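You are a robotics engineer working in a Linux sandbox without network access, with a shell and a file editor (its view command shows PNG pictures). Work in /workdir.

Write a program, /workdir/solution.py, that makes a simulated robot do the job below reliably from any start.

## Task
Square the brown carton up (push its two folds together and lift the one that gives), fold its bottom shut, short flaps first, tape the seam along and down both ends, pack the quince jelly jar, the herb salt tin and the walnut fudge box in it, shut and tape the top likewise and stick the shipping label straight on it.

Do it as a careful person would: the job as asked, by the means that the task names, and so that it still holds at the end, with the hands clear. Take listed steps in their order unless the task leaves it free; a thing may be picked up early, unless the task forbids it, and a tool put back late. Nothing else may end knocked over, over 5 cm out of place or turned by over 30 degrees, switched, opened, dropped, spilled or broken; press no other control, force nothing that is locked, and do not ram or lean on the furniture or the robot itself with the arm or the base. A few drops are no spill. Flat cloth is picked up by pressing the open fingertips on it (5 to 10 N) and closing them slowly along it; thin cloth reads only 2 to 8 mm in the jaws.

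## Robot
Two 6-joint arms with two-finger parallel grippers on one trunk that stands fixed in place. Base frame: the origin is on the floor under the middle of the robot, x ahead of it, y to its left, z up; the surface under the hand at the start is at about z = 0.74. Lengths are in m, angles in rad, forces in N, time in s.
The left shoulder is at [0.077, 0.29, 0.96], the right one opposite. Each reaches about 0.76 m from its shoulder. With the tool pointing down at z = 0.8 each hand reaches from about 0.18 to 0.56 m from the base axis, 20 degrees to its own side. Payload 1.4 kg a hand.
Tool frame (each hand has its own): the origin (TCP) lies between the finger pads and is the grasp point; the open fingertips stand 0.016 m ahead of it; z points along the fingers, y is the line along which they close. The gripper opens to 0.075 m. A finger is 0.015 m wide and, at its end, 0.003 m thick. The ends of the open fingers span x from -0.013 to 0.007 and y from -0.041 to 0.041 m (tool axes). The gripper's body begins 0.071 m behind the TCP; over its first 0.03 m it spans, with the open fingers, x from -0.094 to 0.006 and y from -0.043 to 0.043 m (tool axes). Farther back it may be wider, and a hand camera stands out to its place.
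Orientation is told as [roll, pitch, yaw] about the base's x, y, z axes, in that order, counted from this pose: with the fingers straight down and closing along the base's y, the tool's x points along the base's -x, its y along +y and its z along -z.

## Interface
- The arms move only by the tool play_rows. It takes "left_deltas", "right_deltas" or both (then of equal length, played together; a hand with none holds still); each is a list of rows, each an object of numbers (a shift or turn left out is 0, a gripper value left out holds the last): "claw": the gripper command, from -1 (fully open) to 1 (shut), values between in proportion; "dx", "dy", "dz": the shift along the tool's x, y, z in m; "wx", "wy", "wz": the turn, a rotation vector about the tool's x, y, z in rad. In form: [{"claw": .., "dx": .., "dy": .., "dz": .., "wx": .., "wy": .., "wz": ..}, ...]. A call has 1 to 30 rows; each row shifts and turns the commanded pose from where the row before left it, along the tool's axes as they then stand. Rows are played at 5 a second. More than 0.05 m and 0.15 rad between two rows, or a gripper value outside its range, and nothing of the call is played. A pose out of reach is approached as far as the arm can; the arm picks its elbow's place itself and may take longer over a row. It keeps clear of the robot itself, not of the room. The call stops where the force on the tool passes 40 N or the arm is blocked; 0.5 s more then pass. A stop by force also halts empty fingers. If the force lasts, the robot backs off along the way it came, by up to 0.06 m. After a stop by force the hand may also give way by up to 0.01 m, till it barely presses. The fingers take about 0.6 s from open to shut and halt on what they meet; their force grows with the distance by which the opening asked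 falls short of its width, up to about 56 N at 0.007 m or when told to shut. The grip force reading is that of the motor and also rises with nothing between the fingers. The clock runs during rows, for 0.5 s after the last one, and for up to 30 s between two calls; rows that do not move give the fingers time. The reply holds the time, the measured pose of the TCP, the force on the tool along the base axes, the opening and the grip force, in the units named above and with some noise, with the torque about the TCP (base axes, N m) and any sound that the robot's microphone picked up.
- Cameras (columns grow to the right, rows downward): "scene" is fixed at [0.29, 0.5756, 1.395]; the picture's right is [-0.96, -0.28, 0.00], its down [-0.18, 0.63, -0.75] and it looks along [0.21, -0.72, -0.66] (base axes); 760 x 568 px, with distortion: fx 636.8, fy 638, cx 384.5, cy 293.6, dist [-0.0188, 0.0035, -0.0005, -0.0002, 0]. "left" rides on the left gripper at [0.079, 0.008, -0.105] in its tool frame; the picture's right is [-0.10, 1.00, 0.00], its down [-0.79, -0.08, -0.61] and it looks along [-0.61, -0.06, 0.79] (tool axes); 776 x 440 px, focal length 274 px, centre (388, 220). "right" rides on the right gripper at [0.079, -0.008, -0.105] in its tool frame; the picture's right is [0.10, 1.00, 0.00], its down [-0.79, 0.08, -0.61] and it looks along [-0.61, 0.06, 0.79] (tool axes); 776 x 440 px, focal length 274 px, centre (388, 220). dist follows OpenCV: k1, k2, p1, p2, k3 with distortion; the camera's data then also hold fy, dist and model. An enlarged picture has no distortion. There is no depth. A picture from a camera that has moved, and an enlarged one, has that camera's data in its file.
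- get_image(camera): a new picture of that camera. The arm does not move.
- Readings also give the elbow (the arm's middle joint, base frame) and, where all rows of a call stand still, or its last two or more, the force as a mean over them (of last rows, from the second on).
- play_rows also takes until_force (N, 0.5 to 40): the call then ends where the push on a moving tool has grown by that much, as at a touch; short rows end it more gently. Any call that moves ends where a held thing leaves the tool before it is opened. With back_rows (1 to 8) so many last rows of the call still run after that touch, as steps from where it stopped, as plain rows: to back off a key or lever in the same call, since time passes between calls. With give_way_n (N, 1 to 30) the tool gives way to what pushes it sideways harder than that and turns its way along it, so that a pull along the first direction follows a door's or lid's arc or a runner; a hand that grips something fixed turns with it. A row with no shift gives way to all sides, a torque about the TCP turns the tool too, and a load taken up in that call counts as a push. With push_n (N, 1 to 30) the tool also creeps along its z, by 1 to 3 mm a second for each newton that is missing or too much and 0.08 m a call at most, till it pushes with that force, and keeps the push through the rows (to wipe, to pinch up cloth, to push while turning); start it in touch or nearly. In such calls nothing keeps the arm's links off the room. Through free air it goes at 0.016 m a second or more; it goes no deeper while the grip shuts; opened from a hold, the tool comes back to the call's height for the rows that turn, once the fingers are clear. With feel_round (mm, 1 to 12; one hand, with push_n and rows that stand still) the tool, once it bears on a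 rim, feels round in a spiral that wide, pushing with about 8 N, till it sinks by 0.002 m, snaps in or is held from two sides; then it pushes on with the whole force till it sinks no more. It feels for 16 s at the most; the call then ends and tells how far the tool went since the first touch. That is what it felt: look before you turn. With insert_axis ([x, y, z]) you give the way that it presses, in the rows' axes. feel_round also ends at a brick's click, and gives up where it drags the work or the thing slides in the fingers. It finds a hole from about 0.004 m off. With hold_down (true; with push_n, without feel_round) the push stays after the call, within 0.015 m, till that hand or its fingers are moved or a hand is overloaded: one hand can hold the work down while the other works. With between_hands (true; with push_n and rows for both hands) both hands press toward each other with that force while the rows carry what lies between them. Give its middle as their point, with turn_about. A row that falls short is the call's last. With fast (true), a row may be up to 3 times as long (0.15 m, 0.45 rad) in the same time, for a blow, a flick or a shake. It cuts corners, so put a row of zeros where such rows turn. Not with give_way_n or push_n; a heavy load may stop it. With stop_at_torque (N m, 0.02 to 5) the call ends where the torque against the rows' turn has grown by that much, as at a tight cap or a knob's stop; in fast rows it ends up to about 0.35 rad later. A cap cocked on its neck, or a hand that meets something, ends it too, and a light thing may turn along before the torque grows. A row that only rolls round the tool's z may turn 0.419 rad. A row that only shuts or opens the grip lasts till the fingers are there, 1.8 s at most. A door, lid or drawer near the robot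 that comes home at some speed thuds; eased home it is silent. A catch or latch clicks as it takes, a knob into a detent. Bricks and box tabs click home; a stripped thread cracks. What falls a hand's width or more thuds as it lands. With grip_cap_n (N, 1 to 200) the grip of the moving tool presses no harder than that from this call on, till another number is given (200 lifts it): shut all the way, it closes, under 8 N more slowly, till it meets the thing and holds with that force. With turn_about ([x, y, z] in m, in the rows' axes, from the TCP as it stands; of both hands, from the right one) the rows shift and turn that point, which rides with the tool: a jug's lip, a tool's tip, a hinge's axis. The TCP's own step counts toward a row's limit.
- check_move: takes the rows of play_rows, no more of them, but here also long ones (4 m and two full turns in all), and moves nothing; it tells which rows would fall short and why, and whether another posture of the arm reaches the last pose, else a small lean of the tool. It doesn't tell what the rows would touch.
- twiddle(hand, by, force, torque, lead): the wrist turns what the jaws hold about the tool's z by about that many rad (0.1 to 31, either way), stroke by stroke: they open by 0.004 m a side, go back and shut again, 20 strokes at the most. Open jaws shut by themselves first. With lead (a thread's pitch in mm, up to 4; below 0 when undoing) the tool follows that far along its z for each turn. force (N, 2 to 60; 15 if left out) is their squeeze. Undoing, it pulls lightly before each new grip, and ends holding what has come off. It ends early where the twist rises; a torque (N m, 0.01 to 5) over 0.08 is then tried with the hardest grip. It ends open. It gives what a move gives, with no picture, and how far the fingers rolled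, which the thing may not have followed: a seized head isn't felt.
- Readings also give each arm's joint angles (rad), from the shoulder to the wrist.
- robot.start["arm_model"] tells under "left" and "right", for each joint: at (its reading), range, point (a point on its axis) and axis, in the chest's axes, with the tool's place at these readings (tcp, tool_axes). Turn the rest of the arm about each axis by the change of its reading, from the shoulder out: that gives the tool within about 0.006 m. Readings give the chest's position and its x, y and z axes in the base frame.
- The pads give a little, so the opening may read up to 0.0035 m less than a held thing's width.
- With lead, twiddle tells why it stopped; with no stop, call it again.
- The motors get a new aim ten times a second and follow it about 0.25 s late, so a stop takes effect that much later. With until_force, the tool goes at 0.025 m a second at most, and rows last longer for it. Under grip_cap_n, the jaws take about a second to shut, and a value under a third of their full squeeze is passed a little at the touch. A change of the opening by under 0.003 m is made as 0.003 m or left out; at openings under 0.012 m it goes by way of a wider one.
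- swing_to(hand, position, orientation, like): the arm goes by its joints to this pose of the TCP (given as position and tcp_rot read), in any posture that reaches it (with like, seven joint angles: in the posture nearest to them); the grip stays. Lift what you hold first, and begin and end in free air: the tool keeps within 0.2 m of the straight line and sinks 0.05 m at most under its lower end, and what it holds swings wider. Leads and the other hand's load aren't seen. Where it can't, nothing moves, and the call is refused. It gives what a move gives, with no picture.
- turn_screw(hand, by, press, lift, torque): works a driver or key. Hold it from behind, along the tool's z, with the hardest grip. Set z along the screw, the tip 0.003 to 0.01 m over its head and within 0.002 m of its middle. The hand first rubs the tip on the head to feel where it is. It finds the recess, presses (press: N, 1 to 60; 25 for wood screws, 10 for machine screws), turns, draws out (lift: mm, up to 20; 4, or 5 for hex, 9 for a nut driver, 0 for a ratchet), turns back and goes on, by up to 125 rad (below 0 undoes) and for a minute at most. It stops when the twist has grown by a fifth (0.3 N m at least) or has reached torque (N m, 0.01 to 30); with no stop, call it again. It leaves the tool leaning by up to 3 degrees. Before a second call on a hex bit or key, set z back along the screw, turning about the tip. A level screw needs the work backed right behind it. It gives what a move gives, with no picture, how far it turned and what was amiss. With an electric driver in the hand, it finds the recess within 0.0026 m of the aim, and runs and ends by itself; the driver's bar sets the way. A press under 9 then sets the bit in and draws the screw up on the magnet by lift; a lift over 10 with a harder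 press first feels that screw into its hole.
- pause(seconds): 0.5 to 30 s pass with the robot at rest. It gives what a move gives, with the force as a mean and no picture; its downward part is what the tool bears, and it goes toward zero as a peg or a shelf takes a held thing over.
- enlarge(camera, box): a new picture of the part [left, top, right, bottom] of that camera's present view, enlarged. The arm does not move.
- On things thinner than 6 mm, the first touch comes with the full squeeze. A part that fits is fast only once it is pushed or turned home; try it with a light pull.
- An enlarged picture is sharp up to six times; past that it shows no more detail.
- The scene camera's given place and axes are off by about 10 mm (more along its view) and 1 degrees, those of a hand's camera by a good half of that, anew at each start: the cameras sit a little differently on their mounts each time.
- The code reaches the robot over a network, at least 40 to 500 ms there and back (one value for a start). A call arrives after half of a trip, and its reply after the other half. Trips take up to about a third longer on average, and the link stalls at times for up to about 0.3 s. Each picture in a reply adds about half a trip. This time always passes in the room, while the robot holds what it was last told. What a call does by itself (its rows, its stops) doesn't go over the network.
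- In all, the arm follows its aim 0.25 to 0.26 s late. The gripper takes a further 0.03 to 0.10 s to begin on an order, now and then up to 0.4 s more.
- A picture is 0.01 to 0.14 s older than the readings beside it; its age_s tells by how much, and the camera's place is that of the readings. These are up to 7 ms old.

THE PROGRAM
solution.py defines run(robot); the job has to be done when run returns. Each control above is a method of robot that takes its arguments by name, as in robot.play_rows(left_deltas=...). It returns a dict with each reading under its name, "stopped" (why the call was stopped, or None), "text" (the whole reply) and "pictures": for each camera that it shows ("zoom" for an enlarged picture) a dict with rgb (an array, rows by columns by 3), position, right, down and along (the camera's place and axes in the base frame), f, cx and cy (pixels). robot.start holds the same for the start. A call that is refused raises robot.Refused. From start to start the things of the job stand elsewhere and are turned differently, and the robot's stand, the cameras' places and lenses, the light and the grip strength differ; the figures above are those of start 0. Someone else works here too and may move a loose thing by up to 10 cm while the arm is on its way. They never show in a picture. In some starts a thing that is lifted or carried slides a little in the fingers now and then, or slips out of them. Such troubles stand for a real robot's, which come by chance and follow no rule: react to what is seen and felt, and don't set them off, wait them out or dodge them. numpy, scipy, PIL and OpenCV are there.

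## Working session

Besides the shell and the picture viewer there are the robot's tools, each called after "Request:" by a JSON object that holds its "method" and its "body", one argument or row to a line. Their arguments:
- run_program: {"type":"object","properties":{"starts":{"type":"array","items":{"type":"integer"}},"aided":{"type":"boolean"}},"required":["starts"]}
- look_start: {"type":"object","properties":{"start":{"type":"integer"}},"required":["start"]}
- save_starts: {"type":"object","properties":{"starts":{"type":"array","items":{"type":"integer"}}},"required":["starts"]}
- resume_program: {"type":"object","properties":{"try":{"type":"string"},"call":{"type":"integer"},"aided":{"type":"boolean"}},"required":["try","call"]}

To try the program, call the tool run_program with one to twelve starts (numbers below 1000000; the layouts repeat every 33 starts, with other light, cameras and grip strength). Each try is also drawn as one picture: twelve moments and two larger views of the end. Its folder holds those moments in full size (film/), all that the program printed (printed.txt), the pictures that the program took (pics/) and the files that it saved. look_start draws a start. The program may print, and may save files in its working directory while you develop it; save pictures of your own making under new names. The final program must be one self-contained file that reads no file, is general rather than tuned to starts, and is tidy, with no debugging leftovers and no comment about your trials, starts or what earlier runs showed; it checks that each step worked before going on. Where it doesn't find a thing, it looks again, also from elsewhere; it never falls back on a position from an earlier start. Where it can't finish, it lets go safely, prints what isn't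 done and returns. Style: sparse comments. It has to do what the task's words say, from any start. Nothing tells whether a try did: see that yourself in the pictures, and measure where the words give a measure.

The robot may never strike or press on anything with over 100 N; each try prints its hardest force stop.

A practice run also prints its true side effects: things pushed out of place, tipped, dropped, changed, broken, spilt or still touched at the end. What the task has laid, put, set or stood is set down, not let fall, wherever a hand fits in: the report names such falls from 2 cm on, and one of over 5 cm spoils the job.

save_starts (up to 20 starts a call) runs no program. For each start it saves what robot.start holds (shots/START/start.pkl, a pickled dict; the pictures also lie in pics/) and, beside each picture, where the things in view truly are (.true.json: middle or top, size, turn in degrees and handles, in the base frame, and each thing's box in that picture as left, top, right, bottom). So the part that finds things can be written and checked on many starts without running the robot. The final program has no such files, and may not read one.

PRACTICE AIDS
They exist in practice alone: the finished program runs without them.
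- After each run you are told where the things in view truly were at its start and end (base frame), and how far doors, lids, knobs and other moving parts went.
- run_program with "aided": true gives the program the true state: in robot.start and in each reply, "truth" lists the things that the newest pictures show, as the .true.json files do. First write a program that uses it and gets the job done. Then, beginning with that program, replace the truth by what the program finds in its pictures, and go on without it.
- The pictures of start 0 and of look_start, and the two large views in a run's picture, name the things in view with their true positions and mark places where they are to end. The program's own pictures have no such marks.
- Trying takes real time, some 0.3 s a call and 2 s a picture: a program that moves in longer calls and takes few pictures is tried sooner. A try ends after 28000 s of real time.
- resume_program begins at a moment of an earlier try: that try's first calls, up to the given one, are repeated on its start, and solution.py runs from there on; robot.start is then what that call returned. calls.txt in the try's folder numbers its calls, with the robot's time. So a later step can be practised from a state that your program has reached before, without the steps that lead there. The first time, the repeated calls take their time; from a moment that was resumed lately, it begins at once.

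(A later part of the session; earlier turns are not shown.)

```bash
cd /workdir; cat src/k_tape.py; cat tmp/build.py tmp/ed.py tmp/f.sh; cat runs/083_start38/log.txt | cut -c1-230 | sed -n 1,90p
```

```text
# ---------------------------------------------------------------- taping

# The roller's way: mm along the seam, mm over the lid, the handle's rise in degrees, N along, N up, and rows.
FAR_HALF = np.array([
    (-150, -48, 82, 0, 0, 0), (-135, -48, 84, 0, 0, 3), (-120.5, -48, 84, 1.5, 0, 4), (-120.5, -48, 84, 5.5, .5, 5),
    (-120.5, -35, 84, 5.5, .8, 3), (-120.5, -22, 84, 5.5, .8, 3), (-120.5, -8, 84, 5.5, .8, 3),
    (-120.5, -8, 84, 1.5, .5, 3), (-118.5, 6, 84, 1.5, .3, 2), (-110, 9, 83, 1.5, -.5, 2), (-110, 8.4, 82, 2.7, -5, 3),
    (-110, 9, 82, 1, -.5, 3), (-97, 13, 80, 1, 0, 3), (-97, 12, 80, .5, -6, 3), (-70, 12, 74, .5, -6, 4)])
NEAR_HALF = np.array([
    FAR_HALF[-1], (0, 12, 56, .5, -6, 7), (50, 12, 48, .5, -6, 5), (98, 12, 43, .5, -6, 5), (100, 12, 42, .5, -2, 2),
    (110, 8.4, 42, 0, -1.5, 2), (110, 8.4, 42, -1.8, -5, 3), (111, 9, 41, 0, -1, 3), (121.5, 3, 39, 0, -.3, 2),
    (120.5, -9, 36, -1, -.3, 2), (120.5, -9, 36, -5.5, -.5, 4), (120.5, -22, 31, -5.5, -.8, 3),
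    (120.5, -33, 30, -5.5, -.8, 3), (120.5, -43, 30, -5.5, -.8, 3)])
CUTS = np.array([NEAR_HALF[-1], *((120.5, -46, rise, -4.5, -.3, 3) for rise in range(38, 69, 6))])
BACKHAND = pose(ry(-rad(20)) @ axes(-EZ, EX), [-.045, -.017, .008]) @ shift(-TIP)
FOREHANDS = pose(ry(-rad(np.arange(10, 36, 6.0))) @ axes(-EZ, -EX), [-.06, -.017, .012]) @ shift(-TIP)


def gun_at(along, up, rise):
    """The gun's frame in the lid's."""
    R = ry(-rad(rise)) @ np.array([[-1.0, 0, 0], [0, 0, 1], [0, 1, 0]])
    return pose(R, np.array([along, 0, up]) / 1000) @ shift(-ROLLER)


def backhand_merit(rig, G):
    return rig['right'].best_of(BACKHAND[None], over(rig, 'gun', G), hand_points(.055), room=0.02)[1]


def stage_gun(rig):
    """Lays the tape gun aside, turned so that the right hand can take it as it has to for taping."""
    G, points = rig.places['gun'], points_of('gun')
    x, y, yaw = grid(np.arange(.3, .53, .02), np.arange(-.74, -.5, .02), rad(np.arange(0, 61, 10)))
    spots = pose(rz(yaw), np.c_[x, y, 0 * x + TABLE])
    P = apply(spots, points[::2])
    busy = rings(SPOT[False], .2, [TABLE])
    if rig.carton.angle == FLAT:
        busy = np.vstack([busy, apply(flat_goal(rig), [[.3, -.1, 0], [.3, 0, 0], [.26, .12, 0]])])
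    away = np.linalg.norm(P[:, :, None, :2] - busy[:, :2], axis=3).min((1, 2))
    cost = 8 * np.maximum(0, 0.1 - away) + np.hypot(x - .37, y + .66)
    cost += 99 * ((rig.on_table(apply(spots, [.03, 0, 0])) < 0.05) | (rig.room(P, ['gun']).min(1) < 0.02))
    best = (-9, None, None)
    for k in np.argsort(cost)[:150]:
        if 1 - cost[k] > best[0] and (merit := backhand_merit(rig, spots[k])) > 0.3:
            stages = over(rig, 'gun', spots[k]) + over(rig, 'gun', G)
            j, other = rig['right'].best_of(FOREHANDS, stages, hand_points(.055))
            best = max(best, (min(merit, other) - cost[k], spots[k], j), key=lambda plan: plan[0])
    need(best[0] > -1, 'there is no room for the tape gun')
    pick_up(rig, 'right', 'gun', FOREHANDS, 0.1 * np.abs(np.arange(len(FOREHANDS)) - best[2]))
    if rig.home is None:
        rig.home = rig.places['gun']
    put_down(rig, 'right', best[1])


def return_gun(rig):
    stages = over(rig, 'gun', rig.home)
    merits = [rig['right'].best_of(H[None], stages, hand_points(.055))[1] for H in FOREHANDS]
    pick_up(rig, 'right', 'gun', FOREHANDS, -np.array(merits))
    put_down(rig, 'right', rig.home)


def gun_sweep(rig, lid, H, legs, margin=0.0):
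    """The right arm and the gun as solids at each leg, as they stand and, with a margin, as they are told to."""
    arm, sweep, (width, _, _, weight, centre) = rig['right'], [], GRIPS['gun']
    for *place, along, up, _ in legs:
        G = lid @ gun_at(*place)
        q = arm.angles(G @ H)
        asked = leaning('right', q - arm.offsets, lid[:3, :3] @ [along, 0, up], apply(inv(H), ROLLER))
        asked = leaning('right', asked, EZ * weight, apply(inv(H), centre))
        sweep.append({**arm_solids('right', q, width, arm.footing), **solids_of('gun', G),
                      **told(grown(arm_solids('right', asked, width), margin))})
    return sweep


def roll_on(rig, lid, H, legs):
    """Goes from the first leg to the last, and lets the arm catch up after each."""
    for start, (*place, along, up, rows) in zip(legs, legs[1:]):
        path = [lid @ gun_at(*point) @ H for point in np.linspace(start[:3], place, int(rows) + 1)[1:]]
        rig.play({'right': path}, pushes={'right': lid[:3, :3] @ [along, 0, up]})
        rig.debug_roller(lid, H, place, along, up)


def cut_tape(rig, lid, H):
    """Tips the gun till the blade is heard to cut, and draws it off the wall."""
    for legs in zip(CUTS, CUTS[1:]):
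        roll_on(rig, lid, H, legs)
        if rig.sounds[-1:] == ['snap'] and legs[1][2] > 45:
            break
    along, up, rise = legs[1][:3]
    roll_on(rig, lid, H, [legs[1], (along, up, rise, 0, 0, 3), (along + 25, up, rise, 0, 0, 4)])


def hold_aside(rig, lid, H):
    """The left hand leaves the seam and holds the carton by the far edge of its lid."""
    arm, P = rig['left'], lid @ shift([.06, -.06, 0])
    sweep = gun_sweep(rig, lid, H, NEAR_HALF[:1]) + gun_sweep(rig, lid, H, [*NEAR_HALF[[2, 5, 8, 11, 13]], CUTS[5]], 0.025)
    hold = arm.choose('hold the carton', [(P, {**rig.solids(), **solids}, -EZ * 15) for solids in sweep],
                      lambda R: 0.4 * np.arccos(-R[:, 2, 2]))
    rig.press(left=0 * EZ)
    rig.move(left=raised(arm.aim, 0.025))
    arm.point = TIP
    rig.travel(left=raised(P @ hold, 0.025), jaws={'left': 0})
    rig.move(left=P @ hold, step=0.01, pushes={'left': -EZ * 3})
    rig.press(left=-EZ * 15)


def tape_cover(views, F, lengths):
    """How much of a stretch along the frame's x is seen to be redder than the card beside it; nan if out of sight."""
    along, across = np.meshgrid(lengths, (-.055, .055, -.008, .008))
    P, rises = apply(F, np.stack([along, across, 0 * along], -1)), []
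    for view in views:
        if unit(view.eye - F[:3, 3]) @ F[:3, 2] > 0.3:
            red = view.read(view.tinted((1, 0, 0), 1), P)
            rises.append(red[2:] - np.fmin(*red[:2]))
    rises = np.ma.median(np.ma.masked_invalid(np.reshape(rises, (-1, 2, len(lengths)))), 0) if rises else None
    return np.nan if rises is None or rises.count() < 0.7 * rises.size else (rises > 0.12).mean()


def taped(rig):
    """Whether tape is seen all along the seam and down both ends."""
    lid = rig.see_carton(rig.carton).lid()
    views = rig.glance(rig.carton.points())
    for hand, way, lengths in (('right', 0, np.arange(-.1, .101, .01)), ('right', -1, np.arange(-.005, .0151, .004)),
                               ('left', 1, np.arange(-.015, .0051, .004))):
        F = lid @ pose(ry(way * np.pi / 2), [way * (LONG / 2 + CARD), 0, -.025 * abs(way)])
        for aside in (0, .5, -.5):
            if np.isnan(tape_cover(views, F, lengths)):
                views += rig.visit(hand, F[:3, 3], aside * F[:3, 1] - F[:3, 2] - 0.7 * EZ, 0.26)
        rig.debug_tape(views, F, lengths)
        if tape_cover(views, F, lengths) < 0.8:
            return False
    return True


def tape(rig):
    """Shuts the long flaps and runs one strip up the far wall, along the seam and down the near wall."""
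    if backhand_merit(rig, rig.places['gun']) < 0.15:
        stage_gun(rig)
    lid = rig.carton.lid()
    lid = hold_shut(rig, gun_sweep(rig, lid, BACKHAND, FAR_HALF[[1, 6, 9, -1]])).lid()
    H = pick_up(rig, 'right', 'gun', BACKHAND[None])
    rig['right'].point = apply(inv(H), ROLLER)
    rig.travel(right=lid @ gun_at(*FAR_HALF[0, :3]) @ H)
    rig.settle('right')
    rig.press(left=-EZ * 17)
    rig.mark('ready%d' % rig.carton.upright())
    lay_strip(rig, lid, H)


def lay_strip(rig, lid, H):
    rig.sounds.clear()
    roll_on(rig, lid, H, FAR_HALF)
    hold_aside(rig, lid, H)
    roll_on(rig, lid, H, NEAR_HALF[:-1])
    whole = 'snap' not in rig.sounds
    roll_on(rig, lid, H, NEAR_HALF[-2:])
    cut_tape(rig, lid, H)
    rig.debug('cut')
    rig.press(left=0 * EZ)
    rig.move(left=raised(rig['left'].aim, 0.03))
    rig.debug('lifted')
    rig.travel(left=REST['left'])
    rig.debug('left gone')
    put_down(rig, 'right', rig.places['gun'])
    need(taped(rig) and whole, 'the tape does not run all the way')
"""builds the self-contained solution: python tmp/build.py [out]"""
import glob,re,sys,ast
src=[open(f).read().strip('\n') for f in sorted(glob.glob('/workdir/src/[a-z]_*.py'))]
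text='\n\n\n'.join(src)+'\n'
lines=[l for l in text.split('\n') if not re.match(r'\s*(rig|self)\.(debug\w*|mark)\(',l)]
text='\n'.join(lines)
ast.parse(text)
for k,l in enumerate(lines):
    if len(l)>120: print('long',k+1,len(l),l.strip()[:70])
    if re.search('debug|mark\(',l): print('left',k+1,l)
open(sys.argv[1] if len(sys.argv)>1 else '/workdir/solution.py','w').write(text)
print(len(lines),'lines')
def edit(f,*pairs):
    s=open(f).read()
    for a,b in pairs:
        assert s.count(a)==1,(f,a,s.count(a))
        s=s.replace(a,b)
    open(f,'w').write(s)
def cut(f,a,b,new):
    """replace from the start of a up to the start of b (b=None: end)"""
    s=open(f).read(); assert s.count(a)==1,(f,a,s.count(a)); i=s.index(a); j=len(s) if b is None else s.index(b,i+1)
    open(f,'w').write(s[:i]+new+s[j:])
#!/bin/bash
# filtered printed.txt: f.sh RUN [cols]
grep -v "^   [0-9]" /workdir/runs/$1/log.txt | grep -v "TEXT.*rip$" | grep -v "^     p=" | grep -v "^  low" | sed 's/ up=-1.00//; s/bb=90 fb=90 lb=90 rb=90/shut/; s/rot=\[[^]]*\] //' | cut -c1-${2:-200}
  cal 0.53 0.29 [-0.2  1.2 -1.  -1.1  0.6  1.5] [ 0  2  0 -8 -8] [-0.2  0.2  0.8 -1.2 -3.  -0.6] [  0  -2   4  -7 -17] flat [ 518 -192] -63.0 off [-3  1] 0.2
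  found box [-1 -2] jar [-1 -1] tin [1 0] gun [2 0] label [-3 -3] table [ 311 -831] 1.0 1.27 3
MARK s0 call 45
[47 118s] pick_up gun at [ 558 -522] moved [6 0] err [7.6 0.3] 1.4 tilt 0 1
[58 133s] put_down gun at [ 359 -659] moved [-1  1] err [10. -1.] 1.8 tilt 0 1
MARK s1 call 58
[60 144s] pick_up jar at [476  85] moved [1 1] err [0.  0.3] -0.0 tilt 0 1
[71 162s] put_down jar at [426 260] moved [-4  0] err [0.8 0.8] -0.0 tilt 0 1
[75 166s] slide_flat? [ 550 -257  746] yaw=-63 up=0.00 wall=2.0  | err=[ 1.2 -2.1 -0.4] rot=[0.1 0.  0.3] wall+0.0  slr:0.68/1.2 
[84 178s] slide_flat [ 545 -238  746] yaw=-77 up=0.00 wall=2.0  | err=[ 0.3 -5.  -0.3] rot=[-0.   0.1  0.9] wall+0.0  slr:0.54/1.2 
[88 182s] open_up? [ 545 -238  746] yaw=-77 up=0.00 wall=2.0  | err=[ 1.4 -2.1 -0.3] rot=[-0.   0.   0.5] wall+0.0  slr:0.73/1.3 
[93 188s] (pin -0.1240 -0.0019) [ 545 -238  746] yaw=-77 up=0.00 wall=2.0  l:[  28 -124    3] e=[ 2  0 -1] r:[262 -71  38] e=[-1 -2 -2]
[98 193s] (pin -0.1260 -0.0004) [ 545 -238  746] yaw=-77 up=0.00 wall=2.0  l:[  28 -125    3] e=[ 2  0 -1] r:[261 -72  37] e=[-1 -2 -3]
[103 200s] (touch) [ 545 -238  746] yaw=-77 up=0.00 wall=2.0  l:[  28 -124    4] e=[3 1 0] r:[252 -71   9] e=[ 1 -1  4]
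[105 202s] (20) [ 547 -230  766] yaw=-76 up=-0.00 wall=18.0  l:[  29 -124    4] e=[1 3 0] r:[246 -70  48] e=[3 5 0]
[107 206s] (opened) [ 526 -145  814] yaw=-75 up=-0.00 wall=103.1 rb=6 l:[  29 -125    3] e=[1 4 0] r:[ 82 -80 132] e=[-5 -4  3]
[109 209s] (eased) [ 543 -210  795] yaw=-75 up=-0.00 wall=45.2  l:[  29 -125    3] e=[1 4 0] r:[221 -77 146] e=[ 0  2 -1]
[112 212s] (unpinned) [ 544 -211  795] yaw=-75 up=-0.00 wall=44.9  l:[  27 -161   40] e=[ 0 -2  0] r:[221 -79 146] e=[ 0  1 -1]
[116 219s] open_up [ 544 -211  795] yaw=-75 up=-0.00 wall=44.9  | err=[ 0.2 -1.1 -0.1] rot=[-0.  -0.1  0.2] wall+0.1 fb-7 slr:0.66/1.6 
MARK half call 116
[120 226s] stand_up? [ 544 -211  795] yaw=-75 up=-0.00 wall=44.9  | err=[-0.3 -0.6  0.6] rot=[-0.  -0.1  0.3] wall+0.8 fb-11 slr:0.72/1.6 
[126 242s] (stood) [ 434 -163  867] yaw=135 up=-1.00 wall=50.9  l:[ 444 -159  188] e=[-2  1 -1] r:[-19  60  36] e=[ 1  1 -1]
[128 244s] (let go) [ 434 -161  866] yaw=135 up=-1.00 wall=50.8  l:[ 441 -158  192] e=[-2  1 -1] r:[-21  58  37] e=[ 1 -3  0]
[132 246s] stand_up [ 434 -161  866] yaw=135 up=-1.00 wall=50.8  | err=[ 0.3 -1.8  0.1] rot=[-0.   0.  -0.3] wall-2.0  slr:0.66/2.4 
MARK stood call 132
  low l square the carton: m=0.45 z=[ 0.38 -0.67 -0.64]
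[136 251s] square_up? [ 434 -161  866] yaw=135 up=-1.00 wall=50.8  | err=[ 0.7 -1.2  0.1] rot=[0.  0.  0.2] wall-0.2  slr:0.78/1.8 
[142 264s] (sheared) [ 432 -169  869] yaw=138 up=-1.00 wall=135.0 bb=-15 fb=-14 l:[ 74 -65  41] e=[ -9 -15   3] r:[-55  62  32] e=[15 10 -6]
[148 270s] square_up [ 424 -179  866] yaw=132 up=-1.00 wall=88.2 bb=-5 fb=-5 | err=[ 1.1 -2.5  0.1] rot=[0.  0.  0.4] wall-0.5  slr:0.76/2.0 
MARK s2 call 148
[153 276s] shift_carton? [ 424 -179  866] yaw=132 up=-1.00 wall=88.2 bb=-5 fb=-5 | err=[-0.  -0.9  0.1] rot=[-0.   0.  -0.2] wall+0.2  slr:0.67/2.4 
[161 286s] shift_carton [ 437 -176  866] yaw=135 up=-1.00 wall=87.9 bb=-4 fb=-5 | err=[ 0.5 -1.4  0.1] rot=[-0.  0. -0.] wall+0.2  slr:0.68/2.3 
  low l fold a short flap: m=0.18 z=[ 0.19 -0.38 -0.9 ]
     p=[ 351  -92 1022] z=[ 0.19 -0.38 -0.9 ] q=[ 0.99  0.53  1.07  1.12  1.51 -1.39] m=0.40 table 30
     p=[ 369 -110  992] z=[ 0.19 -0.38 -0.9 ] q=[ 0.97  0.63  1.03  1.05  1.51 -1.4 ] m=0.40 table 30
     p=[ 395 -136  979] z=[ 0.19 -0.38 -0.9 ] q=[ 0.96  0.84  0.73  1.15  1.5  -1.41] m=0.15 carton ('back', 'bottom') 25
     p=[ 409 -150  944] z=[ 0.19 -0.38 -0.9 ] q=[ 0.95  0.93  0.7   1.08  1.5  -1.42] m=0.14 carton ('back', 'bottom') 5
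     p=[ 401 -142  904] z=[ 0.19 -0.38 -0.9 ] q=[ 0.96  0.84  1.02  0.85  1.5  -1.41] m=0.39 carton ('back', 'bottom') 3
  low r fold a short flap: m=0.41 z=[ 0.25  0.5  -0.83]
  low l fold a short flap: m=0.18 z=[ 0.19 -0.38 -0.9 ]
     p=[ 351  -92 1022] z=[ 0.19 -0.38 -0.9 ] q=[ 0.99  0.53  1.07  1.12  1.51 -1.39] m=0.40 table 30
     p=[ 369 -110  992] z=[ 0.19 -0.38 -0.9 ] q=[ 0.97  0.63  1.03  1.05  1.51 -1.4 ] m=0.40 table 30
     p=[ 395 -136  979] z=[ 0.19 -0.38 -0.9 ] q=[ 0.96  0.84  0.73  1.15  1.5  -1.41] m=0.15 carton ('back', 'bottom') 25
     p=[ 409 -150  944] z=[ 0.19 -0.38 -0.9 ] q=[ 0.95  0.93  0.7   1.08  1.5  -1.42] m=0.14 carton ('back', 'bottom') 5
     p=[ 401 -142  904] z=[ 0.19 -0.38 -0.9 ] q=[ 0.96  0.84  1.02  0.85  1.5  -1.41] m=0.39 carton ('back', 'bottom') 3
  low r fold a short flap: m=0.41 z=[ 0.25  0.5  -0.83]
[165 291s] fold_short_flaps? [ 437 -176  866] yaw=135 up=-1.00 wall=87.9 bb=-4 fb=-5 | err=[ 1.5 -1.1  0.1] rot=[-0.   0.  -0.5] wall+0.0  slr:0.77/1.9 
[175 309s] (bent) [ 449 -158  864] yaw=135 up=-1.00 wall=86.6 bb=-15 fb=-7 lb=80 rb=76 ft=16 l:[45 17  9] e=[-19  -5  54] r:[-77  -4   4] e=[ -1 -26  48]
[180 313s] fold_short_flaps [ 434 -167  866] yaw=133 up=-1.00 wall=89.7 bb=-5 fb=-5 lb=46 rb=44 bt=-4 | err=[-0.1 -2.3  0.2] rot=[ 0.  -0.1 -0.4] wall+0.5 lb+35 rb+37 slr:0.69/2.0 
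MARK short0 call 180
  low l bend a long flap: m=0.42 z=[ 0.64 -0.71 -0.31]
[184 318s] pinch_end? [ 434 -167  866] yaw=133 up=-1.00 wall=89.7 bb=-5 fb=-5 lb=46 rb=44 bt=-4 ft=5 | err=[ 0.1 -1.9  0.2] rot=[ 0.  -0.1 -0.6] wall+0.7 lb+38 rb+37 slr:0.64/2.3 
[191 329s] (held) [ 431 -166  866] yaw=132 up=-1.00 wall=89.1 bb=-5 fb=-5 lb=48 rb=45 bt=-4 ft=5 l:[ 76 -82  56] e=[-1 -1  3] r:[-1 40  0] e=[ 3  8 11]
  TEXT 192 stopped in row 16 (left hand): the held thing left the tool; the commanded pose is now the measured one
[192 333s] HITCH the arm was stopped (stopped in row 16 (left hand): the held thing left the tool; the commanded pose is now the measured one)
[193 333s] (HITCH the arm was stopped (stopped in row 16 (left hand): the held thing left the tool; the commanded pose is now the measured one)) [ 428 -173  865] yaw=133 up=-1.00 wall=89.7 bb=-5 lb=44 rb=47 ft=14 l:[ 83 -31  14] e
[204 350s] persist [ 428 -173  866] yaw=133 up=-1.00 wall=89.7 bb=-5 lb=43 rb=44 ft=6 | err=[-0.  -1.5  0.3] rot=[ 0.1 -0.  -0.1] wall-0.2 rb+37 lb+41 slr:0.65/1.7 
  low l bend a long flap: m=0.38 z=[ 0.64 -0.7  -0.31]
[208 356s] pinch_end? [ 428 -173  866] yaw=133 up=-1.00 wall=89.7 bb=-5 lb=43 rb=44 ft=6 | err=[-0.1 -1.2  0.2] rot=[ 0.1 -0.   0.1] wall-0.4 rb+37 lb+43 slr:0.65/1.9 
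[216 368s] (held) [ 424 -173  866] yaw=132 up=-1.00 wall=88.3 bb=-5 lb=42 rb=46 ft=6 l:[ 75 -79  54] e=[-1  0  0] r:[-3 26 -1] e=[ 2  5 10]
[218 372s] (rolled) [ 406 -194  864] yaw=137 up=-1.00 wall=90.0 bb=-5 fb=4 lb=42 rb=47 bt=20 l:[ 77 -69  59] e=[  2 -12  51] r:[-8 31 -4] e=[-7 38  5]
  TEXT 219 stopped in row 4 (left hand): the held thing left the tool; the commanded pose is now the measured one
[219 374s] HITCH the arm was stopped (stopped in row 4 (left hand): the held thing left the tool; the commanded pose is now the measured one)
[220 374s] (HITCH the arm was stopped (stopped in row 4 (left hand): the held thing left the tool; the commanded pose is now the measured one)) [ 423 -183  866] yaw=138 up=-1.00 wall=88.6 bb=-5 lb=42 rb=54 bt=6 ft=3 l:[ 79 -34  10
[231 390s] persist [ 424 -183  866] yaw=138 up=-1.00 wall=88.3 bb=-5 lb=42 rb=44 bt=6 ft=3 | err=[ 0.  -0.1  0.2] rot=[-0.   0.1 -1.1] wall-0.4 rb+37 lb+44 bt-6 slr:0.60/1.8 
  low l bend a long flap: m=0.32 z=[ 0.69 -0.65 -0.31]
[235 396s] pinch_end? [ 424 -183  866] yaw=138 up=-1.00 wall=88.3 bb=-5 lb=42 rb=44 bt=6 ft=3 | err=[-0.1 -1.   0.2] rot=[-0.   0.1 -0.5] wall-0.4 rb+37 lb+44 bt-6 slr:0.66/1.8 
[240 405s] (held) [ 420 -183  866] yaw=137 up=-1.00 wall=86.1 bb=-5 fb=-5 lb=41 rb=48 bt=6 ft=4 l:[ 71 -81  54] e=[-2  1  0] r:[-2 31 -1] e=[ 1  5 10]
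[242 409s] (rolled) [ 412 -202  866] yaw=141 up=-1.00 wall=89.8 bb=-5 fb=4 lb=40 rb=50 bt=20 ft=4 l:[ 77 -68  59] e=[  0 -18  54] r:[-9 36 -3] e=[-13  33   7]
  TEXT 243 stopped in row 4 (left hand): the held thing left the tool; the commanded pose is now the measured one
[243 411s] HITCH the arm was stopped (stopped in row 4 (left hand): the held thing left the tool; the commanded pose is now the measured one)
[244 411s] (HITCH the arm was stopped (stopped in row 4 (left hand): the held thing left the tool; the commanded pose is now the measured one)) [ 421 -192  866] yaw=149 up=-1.00 wall=87.3 bb=-5 lb=40 rb=56 bt=6 ft=4 l:[ 75 -42  12
[255 428s] persist [ 422 -193  866] yaw=149 up=-1.00 wall=86.9 bb=-5 lb=40 rb=44 bt=6 ft=4 | err=[ 0.1 -0.4  0.2] rot=[-0.1  0.  -0.5] wall+0.2 rb+37 lb+46 slr:0.59/1.9 
FAILED 3 the arm was stopped (stopped in row 4 (left hand): the held thing left the tool; the commanded pose is now the measured one)
```

```bash
cd /workdir; for d in runs/083_* runs/082_* runs/080_* ; do echo $d; grep -h "fold_short_flaps\|(bent)\|(sheared)" $d/log.txt | sed 's/ up=-1.00//; s/rot=\[[^]]*\] //; s/err=\[[^]]*\] //' | cut -c1-175; done
```

```text
runs/083_start34
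[227 394s] (sheared) [ 438 -167  871] yaw=137 wall=135.0 bb=-12 fb=-18 l:[ 79 -61  33] e=[ -7 -12  -1] r:[-57  59  34] e=[11  8 -5]
[237 406s] fold_short_flaps? [ 434 -179  866] yaw=133 wall=87.5 fb=-7 | wall-0.6  slr:0.78/2.1 
[247 424s] (bent) [ 434 -178  866] yaw=133 wall=87.3 fb=-7 lb=141 rb=133 l:[ 65   2 -37] e=[-5  2 10] r:[-70   2 -39] e=[0 0 8]
[252 428s] fold_short_flaps [ 434 -178  866] yaw=133 wall=87.4 fb=-7 lb=83 rb=86 | wall-0.3 fb+13 slr:0.79/3.3 
runs/083_start38
[142 264s] (sheared) [ 432 -169  869] yaw=138 wall=135.0 bb=-15 fb=-14 l:[ 74 -65  41] e=[ -9 -15   3] r:[-55  62  32] e=[15 10 -6]
[165 291s] fold_short_flaps? [ 437 -176  866] yaw=135 wall=87.9 bb=-4 fb=-5 | wall+0.0  slr:0.77/1.9 
[175 309s] (bent) [ 449 -158  864] yaw=135 wall=86.6 bb=-15 fb=-7 lb=80 rb=76 ft=16 l:[45 17  9] e=[-19  -5  54] r:[-77  -4   4] e=[ -1 -26  48]
[180 313s] fold_short_flaps [ 434 -167  866] yaw=133 wall=89.7 bb=-5 fb=-5 lb=46 rb=44 bt=-4 | wall+0.5 lb+35 rb+37 slr:0.69/2.0 
runs/083_start44
runs/083_start46
[124 206s] (sheared) [ 437 -170  870] yaw=138 wall=135.0 bb=-12 fb=-17 l:[111 -65  35] e=[ -6 -12   1] r:[-53  62  34] e=[13 11 -6]
[151 236s] fold_short_flaps? [ 442 -175  866] yaw=135 wall=86.5 fb=-7 | wall+0.6  slr:0.90/1.6 
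[161 254s] (bent) [ 442 -173  866] yaw=136 wall=87.4 fb=-7 lb=145 rb=139 l:[ 68   0 -42] e=[-1  1  5] r:[-76   2 -39] e=[-4  0  8]
[166 256s] fold_short_flaps [ 443 -173  866] yaw=136 wall=87.3 fb=-7 lb=91 rb=93 | wall+0.7 rb-12 lb-9 slr:0.83/2.3 
[412 634s] fold_short_flaps? [ 486 -202  795] yaw=133 wall=91.9  | wall-0.1  slr:0.81/1.6 
[421 650s] (bent) [ 486 -202  795] yaw=133 wall=91.9 lb=143 rb=119 l:[ 58  -2 -27] e=[-2 -1  8] r:[-72   3 -42] e=[-2  4  5]
[426 653s] fold_short_flaps [ 486 -202  795] yaw=133 wall=91.9 lb=84 rb=70 | wall+0.4  slr:0.85/1.5 
runs/083_start47
[125 229s] (sheared) [ 434 -172  868] yaw=137 wall=135.0 bb=-15 fb=-14 l:[ 76 -67  49] e=[-12 -17  10] r:[-56  61  35] e=[12 11 -5]
[135 240s] fold_short_flaps? [ 437 -180  866] yaw=133 wall=86.0 bb=-5 fb=-6 | wall+0.6  slr:0.82/2.1 
[145 258s] (bent) [ 434 -173  866] yaw=132 wall=86.9 bb=-3 fb=-6 lb=141 rb=128 l:[ 56   2 -40] e=[-7  0  7] r:[-75   0 -36] e=[ 3  0 10]
[150 261s] fold_short_flaps [ 438 -176  866] yaw=132 wall=87.3 fb=-6 lb=83 rb=75 | wall+1.3 rb+6 fb+10 slr:0.87/2.2 
[404 684s] fold_short_flaps? [ 485 -203  795] yaw=133 wall=91.3  | wall+0.5 lb+10 bb+9 slr:0.82/1.9 
[414 703s] (bent) [ 485 -203  795] yaw=133 wall=91.3 bb=3 lb=140 rb=120 l:[ 55  -2 -32] e=[-5 -1  3] r:[-68   1 -42] e=[2 2 5]
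[419 706s] fold_short_flaps [ 485 -203  795] yaw=133 wall=91.3 lb=82 rb=70 | wall+0.4  slr:0.84/1.9 
runs/083_start48
[160 293s] (sheared) [ 432 -172  871] yaw=138 wall=135.0 bb=-18 fb=-13 l:[ 80 -61  39] e=[ -4 -11  -1] r:[-58  63  28] e=[11 10 -6]
[170 304s] fold_short_flaps? [ 430 -179  866] yaw=132 wall=87.1 bb=-7 fb=-4 | wall+1.3  slr:0.68/2.4 
[180 321s] (bent) [ 435 -177  866] yaw=132 wall=87.2 fb=-4 lb=140 rb=137 ft=5 l:[ 70   3 -35] e=[-2  0 11] r:[-68   6 -38] e=[0 1 8]
[185 324s] fold_short_flaps [ 434 -179  866] yaw=132 wall=87.3 bb=-5 fb=-4 lb=82 rb=80 | wall-0.7  slr:0.67/2.7 
[423 685s] fold_short_flaps? [ 488 -205  795] yaw=133 wall=92.7  | wall+0.2  slr:0.82/1.8 
[432 701s] (bent) [ 488 -205  795] yaw=133 wall=92.7 bb=4 lb=142 rb=119 l:[ 58   0 -26] e=[-2 -1 10] r:[-68   3 -40] e=[2 2 7]
[437 704s] fold_short_flaps [ 488 -205  795] yaw=133 wall=92.7 lb=87 rb=70 | wall+0.3  slr:0.87/1.9 
runs/083_start49
[140 252s] (sheared) [ 430 -176  873] yaw=138 wall=135.0 bb=-19 fb=-11 l:[ 79 -64  38] e=[ -5 -12   0] r:[-57  61  25] e=[12  9 -5]
[150 263s] fold_short_flaps? [ 432 -180  866] yaw=134 wall=87.3 bb=-8 | wall+0.9  slr:0.71/1.8 
[160 282s] (bent) [ 432 -180  866] yaw=133 wall=87.4 bb=-5 lb=132 rb=139 l:[ 69   1 -40] e=[0 2 6] r:[-64   1 -35] e=[ 7  2 11]
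[165 285s] fold_short_flaps [ 434 -183  866] yaw=134 wall=87.7 bb=-6 lb=78 rb=81 | wall+0.9 fb-16 slr:0.58/2.7 
[430 730s] fold_short_flaps? [ 486 -204  795] yaw=134 wall=91.8  | wall+0.1  slr:0.67/2.3 
[440 749s] (bent) [ 486 -204  795] yaw=134 wall=91.8 lb=140 rb=121 l:[ 61  -2 -28] e=[1 0 7] r:[-69   3 -42] e=[1 3 5]
[445 752s] fold_short_flaps [ 486 -204  795] yaw=134 wall=91.8 lb=83 rb=71 | wall+0.4  slr:0.77/2.1 
runs/083_start54
[121 212s] (sheared) [ 435 -169  871] yaw=138 wall=135.0 bb=-15 fb=-15 l:[110 -64  35] e=[ -5 -13   0] r:[-54  61  32] e=[13  7 -5]
[131 221s] fold_short_flaps? [ 432 -180  866] yaw=133 wall=89.5 bb=-5 fb=-6 | wall+0.4  slr:0.80/1.8 
[141 239s] (bent) [ 430 -176  866] yaw=133 wall=87.4 fb=-6 lb=143 rb=130 l:[ 64   0 -36] e=[-3  0 11] r:[-72   3 -37] e=[ 1  0 10]
[146 242s] fold_short_flaps [ 431 -177  866] yaw=133 wall=87.3 fb=-6 lb=90 rb=77 | wall+1.0 lb-9 slr:0.74/2.2 
[396 613s] fold_short_flaps? [ 484 -204  795] yaw=133 wall=90.5  | wall+0.3 bb+7 slr:0.75/1.6 
[406 630s] (bent) [ 484 -204  795] yaw=133 wall=90.5 lb=140 rb=119 l:[ 60   1 -27] e=[-2  1  8] r:[-65   3 -41] e=[2 1 6]
[411 633s] fold_short_flaps [ 484 -204  795] yaw=133 wall=90.5 lb=82 rb=70 | wall-0.2  slr:0.79/1.6 
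runs/083_start55
[200 319s] (sheared) [ 438 -173  871] yaw=136 wall=135.0 bb=-12 fb=-17 l:[ 86 -64  30] e=[ -4 -13  -4] r:[-58  58  31] e=[ 8 12 -7]
[210 331s] fold_short_flaps? [ 433 -180  866] yaw=131 wall=86.2 bb=-3 fb=-7 | wall+0.1  slr:0.81/1.7 
[218 346s] (bent) [ 435 -179  866] yaw=131 wall=87.3 fb=-7 lb=137 rb=140 l:[ 69   2 -40] e=[0 1 7] r:[-69   1 -37] e=[ 3  1 10]
[223 349s] fold_short_flaps [ 436 -180  866] yaw=131 wall=87.3 fb=-7 lb=81 rb=82 | wall+0.0  slr:0.79/2.2 
[462 718s] fold_short_flaps? [ 482 -201  795] yaw=133 wall=92.6  | wall-0.3  slr:0.72/1.6 
[472 736s] (bent) [ 482 -201  795] yaw=133 wall=92.6 bb=5 lb=135 rb=122 l:[ 57  -3 -30] e=[-8 -1  5] r:[-62  -1 -40] e=[3 2 7]
[477 739s] fold_short_flaps [ 482 -201  795] yaw=133 wall=92.6 lb=86 rb=72 | wall-0.2  slr:0.86/1.5 
runs/083_start58
[128 224s] (sheared) [ 437 -173  869] yaw=137 wall=135.0 bb=-14 fb=-15 l:[ 53 -63  37] e=[ -7 -13   1] r:[-52  61  35] e=[13 11 -5]
[138 234s] fold_short_flaps? [ 439 -180  866] yaw=134 wall=86.2 bb=-3 fb=-7 | wall+0.8  slr:0.83/1.8 
[148 251s] (bent) [ 441 -177  866] yaw=134 wall=87.0 fb=-7 lb=144 rb=131 l:[ 63   4 -38] e=[-7  2  8] r:[-74   3 -38] e=[-3 -1  8]
[153 254s] fold_short_flaps [ 441 -178  866] yaw=134 wall=87.3 fb=-7 lb=84 rb=77 | wall+0.6  slr:0.86/2.2 
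[400 632s] fold_short_flaps? [ 483 -204  795] yaw=133 wall=92.6  | wall+0.2  slr:0.75/1.7 
[410 649s] (bent) [ 484 -204  795] yaw=133 wall=92.6 lb=146 rb=121 l:[ 55   1 -31] e=[-6  1  5] r:[-74   4 -42] e=[-4  4  5]
[415 652s] fold_short_flaps [ 484 -204  795] yaw=133 wall=92.6 lb=86 rb=71 | wall+0.1  slr:0.88/1.8 
runs/082_start1
runs/082_start11
runs/082_start4
runs/082_start6
runs/082_start8
runs/082_start9
runs/080_start5grep: runs/082_start1/log.txt: No such file or directory
grep: runs/082_start11/log.txt: No such file or directory
grep: runs/082_start4/log.txt: No such file or directory
grep: runs/082_start6/log.txt: No such file or directory
grep: runs/082_start8/log.txt: No such file or directory
grep: runs/082_start9/log.txt: No such file or directory
grep: runs/080_start5/log.txt: No such file or directory
```

```bash
cd /workdir; bash tmp/f.sh 083_start44 210 | tail -22; echo; grep -h "pin \|HITCH" runs/083_start{34,55}/log.txt | sed 's/ up=0.00//' | cut -c1-150 | head -40
```

```text
MARK s0 call 45
[47 118s] pick_up gun at [ 455 -486] moved [ 8 -4] err [ 8.9 -2.5] 0.8 tilt 0 1
[56 132s] put_down gun at [ 361 -659] moved [1 1] err [ 9.8 -0.8] 0.4 tilt 0 1
MARK s1 call 56
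[58 142s] pick_up jar at [405  96] moved [1 0] err [ 0.2 -1.5] 0.0 tilt 0 1
[67 157s] put_down jar at [327 259] moved [-3 -1] err [-0.2 -1. ] 0.0 tilt 0 1
[71 161s] slide_flat? [ 440 -219  746] yaw=-63 up=0.00 wall=2.0  | err=[-0.3 -0.5 -0.2] wall+0.0  slr:0.83/1.1 
[81 174s] slide_flat [ 445 -191  746] yaw=-82 up=0.00 wall=2.0  | err=[ 0.6 -3.8 -0.2] wall+0.0  slr:0.72/1.0 
[85 178s] open_up? [ 445 -191  746] yaw=-82 up=-0.00 wall=2.0  | err=[ 0.1  0.4 -0.2] wall+0.0  slr:0.91/1.1 
[90 184s] (pin -0.1240 -0.0014) [ 445 -191  746] yaw=-82 up=0.00 wall=2.0  l:[  22 -125    4] e=[ 0 -1  0] r:[260 -70  42] e=[0 2 2]
[95 191s] (touch) [ 445 -190  746] yaw=-82 up=0.00 wall=2.0  l:[  23 -127    4] e=[ 1 -3  0] r:[253 -70  10] e=[4 2 5]
[97 194s] (20) [ 447 -182  765] yaw=-82 up=-0.00 wall=17.3  l:[  23 -127    4] e=[-1 -1  0] r:[248 -69  48] e=[7 9 0]
[99 197s] (opened) [ 459 -136  757] yaw=-73 up=-0.00 wall=11.0  l:[  39 -135    1] e=[-9  9 -3] r:[ 106 -104  131] e=[-8 -2  2]
[101 200s] (eased) [ 459 -136  757] yaw=-73 up=-0.00 wall=11.0  l:[  39 -135    1] e=[-10   9  -3] r:[ 248 -124  146] e=[ 1  0 -1]
[104 203s] (unpinned) [ 459 -136  758] yaw=-73 up=0.00 wall=11.0  l:[  41 -173   37] e=[-2  1 -3] r:[ 248 -125  147] e=[ 1 -1  0]
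[108 208s] open_up [ 459 -136  758] yaw=-73 up=0.00 wall=11.0  | err=[-5.2 -1.8  1.8] wall+1.6  slr:0.58/2.0 
MARK half call 108
[112 215s] slide_flat? [ 459 -136  757] yaw=-73 up=-0.00 wall=11.0  | err=[-0.5 -2.2 -0.9] wall-0.6  slr:0.92/1.7 
[120 224s] slide_flat [ 439 -137  752] yaw=-75 up=-0.00 wall=6.5  | err=[ 6.2  2.5 -6. ] wall-4.5  slr:0.53/1.3 BAD
[133 248s] HITCH the carton is not to be seen as it should stand
[134 248s] (HITCH the carton is not to be seen as it should stand) [ 439 -137  752] yaw=-75 up=0.00 wall=6.5  l:[  23 -140   34] e=[ 1 -1 -1] r:[257 -60  41] e=[1 4 1]
FAILED 2 the carton is not to be seen as it should stand

[106 218s] (pin -0.1240 0.0026) [ 405 -111  746] yaw=-109 up=-0.00 wall=2.0  l:[  25 -124    6] e=[2 2 2] r:[257 -77  39] e=[ 0 -2 -1]
[111 223s] (pin -0.1215 0.0028) [ 407 -113  746] yaw=-109 up=-0.00 wall=2.0  l:[  23 -124    6] e=[2 2 2] r:[256 -79  39] e=[ 0 -2 -1]
[116 229s] (pin -0.1187 0.0028) [ 410 -116  746] yaw=-109 wall=2.0  l:[  22 -124    6] e=[3 3 2] r:[255 -83  39] e=[ 0 -3 -1]
[121 234s] (pin -0.1159 0.0023) [ 412 -118  746] yaw=-109 wall=2.0  l:[  21 -124    6] e=[2 3 2] r:[254 -86  39] e=[ 0 -3 -1]
[126 239s] (pin -0.1136 0.0063) [ 414 -121  746] yaw=-109 up=-0.00 wall=2.0  l:[  20 -124    6] e=[2 4 2] r:[252 -89  39] e=[ 0 -3 -1]
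[131 245s] (pin -0.1073 0.0028) [ 419 -125  746] yaw=-110 up=-0.00 wall=2.0  l:[  18 -124    6] e=[3 4 2] r:[251 -94  38] e=[ 1 -3 -2]
[131 245s] HITCH the lower flap cannot be pinned
[132 245s] (HITCH the lower flap cannot be pinned) [ 419 -125  746] yaw=-110 up=-0.00 wall=2.0  l:[  18 -124    6] e=[3 4 2] r:[251 -94  38] e=[ 1 -3 
[169 308s] (pin -0.1240 0.0016) [ 410 -127  746] yaw=-119 wall=2.0  l:[  25 -126    5] e=[2 2 1] r:[257 -74  39] e=[ 0  0 -1]
[512 904s] HITCH the tin is not to be seen
[513 904s] (HITCH the tin is not to be seen) [ 481 -201  795] yaw=133 up=-1.00 wall=92.5  l:[ 513 -134  263] e=[ 3 -2 -2] r:[255   2  -8] e=[2 1 0]
[534 948s] HITCH the tin is not to be seen
[535 948s] (HITCH the tin is not to be seen) [ 481 -201  795] yaw=133 up=-1.00 wall=92.5  l:[ 509 -133  264] e=[-1 -1 -1] r:[254   2  -9] e=[ 1  1 -1]
[556 991s] HITCH the tin is not to be seen
[557 991s] (HITCH the tin is not to be seen) [ 481 -201  795] yaw=133 up=-1.00 wall=92.5  l:[ 509 -133  264] e=[-2 -1 -1] r:[253   3  -7] e=[0 2 1]
[578 1034s] HITCH the tin is not to be seen
[579 1034s] (HITCH the tin is not to be seen) [ 481 -201  795] yaw=133 up=-1.00 wall=92.5  l:[ 509 -133  264] e=[-2 -1 -2] r:[254   2  -8] e=[1 1 0]
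[90 176s] (pin -0.1240 -0.0024) [ 510 -190  746] yaw=-72 wall=2.0  l:[  26 -122    7] e=[4 1 3] r:[253 -71  39] e=[-1 -1 -1]
[95 181s] (pin -0.1265 0.0018) [ 510 -190  746] yaw=-72 wall=2.0  l:[  26 -126    6] e=[ 4 -1  2] r:[253 -72  38] e=[-1 -2 -1]
[100 186s] (pin -0.1247 -0.0044) [ 510 -189  746] yaw=-72 wall=2.0  l:[  30 -123   12] e=[8 0 8] r:[253 -73  38] e=[-2 -2 -2]
[105 191s] (pin -0.1291 0.0056) [ 510 -189  746] yaw=-72 wall=2.0  l:[  24 -129    3] e=[ 2 -1 -1] r:[253 -73  37] e=[-2 -3 -2]
[110 196s] (pin -0.1236 -0.0044) [ 510 -190  746] yaw=-72 wall=2.0  l:[  29 -123   12] e=[7 0 8] r:[253 -73  37] e=[-2 -3 -3]
[115 201s] (pin -0.1280 0.0041) [ 510 -190  746] yaw=-72 wall=2.0  l:[  24 -127    3] e=[2 0 0] r:[252 -74  36] e=[-2 -3 -3]
[115 201s] HITCH the lower flap cannot be pinned
[116 201s] (HITCH the lower flap cannot be pinned) [ 510 -190  746] yaw=-72 wall=2.0  l:[  24 -127    3] e=[2 0 0] r:[252 -74  36] e=[-2 -3 -3]
[136 230s] (pin -0.1240 0.0026) [ 510 -190  746] yaw=-72 wall=2.0  l:[  22 -127    5] e=[ 1 -3  1] r:[259 -70  40] e=[1 0 0]
[141 235s] (pin -0.1215 -0.0007) [ 510 -190  746] yaw=-72 wall=2.0  l:[  24 -124    6] e=[ 3 -3  2] r:[259 -70  40] e=[2 0 0]
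```

```bash
cd /workdir; for d in runs/083_* ; do echo $d; grep -h "(pin \|(touch)\|(20)\|(opened)" $d/log.txt | sed 's/ up=-*0.00//; s/r:.*//' | cut -c1-130 | tail -5; done; sed -n '/^def pin_flap/,/^def open_up/p' tmp/src_bak6/h_carton.py | head -5
```

```text
runs/083_start34
[131 245s] (pin -0.1073 0.0028) [ 419 -125  746] yaw=-110 wall=2.0  l:[  18 -124    6] e=[3 4 2] 
[169 308s] (pin -0.1240 0.0016) [ 410 -127  746] yaw=-119 wall=2.0  l:[  25 -126    5] e=[2 2 1] 
[174 315s] (touch) [ 411 -127  746] yaw=-119 wall=2.0  l:[  26 -127    5] e=[3 2 1] 
[176 318s] (20) [ 421 -116  764] yaw=-117 wall=16.3  l:[  29 -128    5] e=[-4  5  1] 
[178 322s] (opened) [461 -40 816] yaw=-117 up=0.02 wall=97.0  l:[  32 -128    6] e=[-7  5  1] 
runs/083_start38
[93 188s] (pin -0.1240 -0.0019) [ 545 -238  746] yaw=-77 wall=2.0  l:[  28 -124    3] e=[ 2  0 -1] 
[98 193s] (pin -0.1260 -0.0004) [ 545 -238  746] yaw=-77 wall=2.0  l:[  28 -125    3] e=[ 2  0 -1] 
[103 200s] (touch) [ 545 -238  746] yaw=-77 wall=2.0  l:[  28 -124    4] e=[3 1 0] 
[105 202s] (20) [ 547 -230  766] yaw=-76 wall=18.0  l:[  29 -124    4] e=[1 3 0] 
[107 206s] (opened) [ 526 -145  814] yaw=-75 wall=103.1 rb=6 l:[  29 -125    3] e=[1 4 0] 
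runs/083_start44
[90 184s] (pin -0.1240 -0.0014) [ 445 -191  746] yaw=-82 wall=2.0  l:[  22 -125    4] e=[ 0 -1  0] 
[95 191s] (touch) [ 445 -190  746] yaw=-82 wall=2.0  l:[  23 -127    4] e=[ 1 -3  0] 
[97 194s] (20) [ 447 -182  765] yaw=-82 wall=17.3  l:[  23 -127    4] e=[-1 -1  0] 
[99 197s] (opened) [ 459 -136  757] yaw=-73 wall=11.0  l:[  39 -135    1] e=[-9  9 -3] 
runs/083_start46
[65 129s] (pin -0.1240 -0.0012) [ 405 -213  746] yaw=-116 wall=2.0  l:[  24 -125    5] e=[2 0 1] 
[70 135s] (touch) [ 405 -213  746] yaw=-116 wall=2.0  l:[  24 -122    7] e=[3 2 3] 
[72 138s] (20) [ 413 -206  764] yaw=-115 wall=16.4  l:[  25 -122    7] e=[-1  5  3] 
[74 141s] (opened) [ 449 -128  816] yaw=-115 up=0.03 wall=99.4  l:[  26 -122    9] e=[-5  6  3] 
runs/083_start47
[80 159s] (pin -0.1240 0.0003) [ 448 -147  746] yaw=-79 wall=2.0  l:[  22 -126    1] e=[ 0 -2 -2] 
[85 166s] (touch) [ 448 -147  746] yaw=-79 wall=2.0  l:[  23 -126    2] e=[ 1 -2 -2] 
[87 168s] (20) [ 448 -140  768] yaw=-78 wall=19.6  l:[  23 -126    2] e=[-1 -1 -2] 
[89 172s] (opened) [432 -51 815] yaw=-77 up=0.01 wall=101.6  l:[  23 -127    2] e=[-4  2 -2] 
runs/083_start48
[87 171s] (pin -0.1240 -0.0014) [ 454 -196  746] yaw=-116 wall=2.0  l:[  26 -125    6] e=[3 0 2] 
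[94 179s] (touch) [ 454 -196  746] yaw=-116 wall=2.0  l:[  26 -123    6] e=[3 2 2] 
[96 182s] (20) [ 459 -190  764] yaw=-115 wall=16.1  l:[  26 -123    6] e=[1 4 2] 
[98 185s] (opened) [ 500 -108  815] yaw=-114 wall=99.9  l:[  28 -124    6] e=[-4  6  2] 
runs/083_start49
[90 173s] (pin -0.1240 -0.0022) [ 475 -271  746] yaw=-98 wall=2.0  l:[  25 -124    5] e=[5 0 1] 
[95 178s] (pin -0.1262 -0.0002) [ 475 -271  746] yaw=-98 wall=2.0  l:[  26 -126    5] e=[6 0 1] 
[101 186s] (touch) [ 475 -271  746] yaw=-98 wall=2.0  l:[  25 -126    6] e=[6 1 2] 
[103 189s] (20) [ 477 -265  768] yaw=-98 wall=19.4  l:[  26 -126    5] e=[4 2 2] 
[105 192s] (opened) [ 490 -179  815] yaw=-97 wall=102.7  l:[  26 -126    5] e=[3 3 2] 
runs/083_start54
[76 146s] (pin -0.1240 0.0001) [451 -87 746] yaw=-62 wall=2.0  l:[  20 -126    6] e=[-1 -1  2] 
[81 152s] (touch) [451 -87 746] yaw=-62 wall=2.0  l:[  21 -127    6] e=[ 1 -2  3] 
[83 155s] (20) [450 -82 768] yaw=-62 wall=19.2  l:[  21 -127    7] e=[ 0 -2  3] 
[85 158s] (opened) [410  -7 815] yaw=-61 wall=102.4 rb=3 l:[  21 -128    7] e=[ 0 -1  3] 
runs/083_start55
[136 230s] (pin -0.1240 0.0026) [ 510 -190  746] yaw=-72 wall=2.0  l:[  22 -127    5] e=[ 1 -3  1] 
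[141 235s] (pin -0.1215 -0.0007) [ 510 -190  746] yaw=-72 wall=2.0  l:[  24 -124    6] e=[ 3 -3  2] 
[146 242s] (touch) [ 510 -189  746] yaw=-72 wall=2.0  l:[  25 -123    7] e=[ 3 -1  3] 
[148 244s] (20) [ 510 -181  766] yaw=-71 wall=18.3  l:[  25 -123    7] e=[2 0 3] 
[150 248s] (opened) [482 -96 814] yaw=-70 wall=104.1 rb=3 l:[  26 -124    7] e=[1 2 3] 
runs/083_start58
[79 153s] (pin -0.1240 -0.0017) [ 481 -114  746] yaw=-59 wall=2.0  l:[  22 -125    4] e=[0 0 0] 
[84 157s] (pin -0.1257 -0.0012) [ 481 -114  746] yaw=-59 wall=2.0  l:[  21 -125    4] e=[-1  1  0] 
[89 164s] (touch) [ 481 -114  746] yaw=-59 wall=2.0  l:[  22 -127    3] e=[-1 -1  0] 
[91 166s] (20) [ 479 -107  765] yaw=-59 wall=17.1  l:[  22 -128    3] e=[-4  0  0] 
[93 169s] (opened) [435 -33 815] yaw=-58 wall=100.9 rb=9 l:[  22 -128    4] e=[-5  2  0] 
def pin_flap(rig, C, pin):
    """Sets the left fingertips on the strip of the lower flap that the upper one leaves bare."""
    y = -.124
    for _ in range(6):
        rig.move(left=C @ on_strip(y - .008, .02) @ pin, pushes={'left': 0 * EZ}, step=.015)
```

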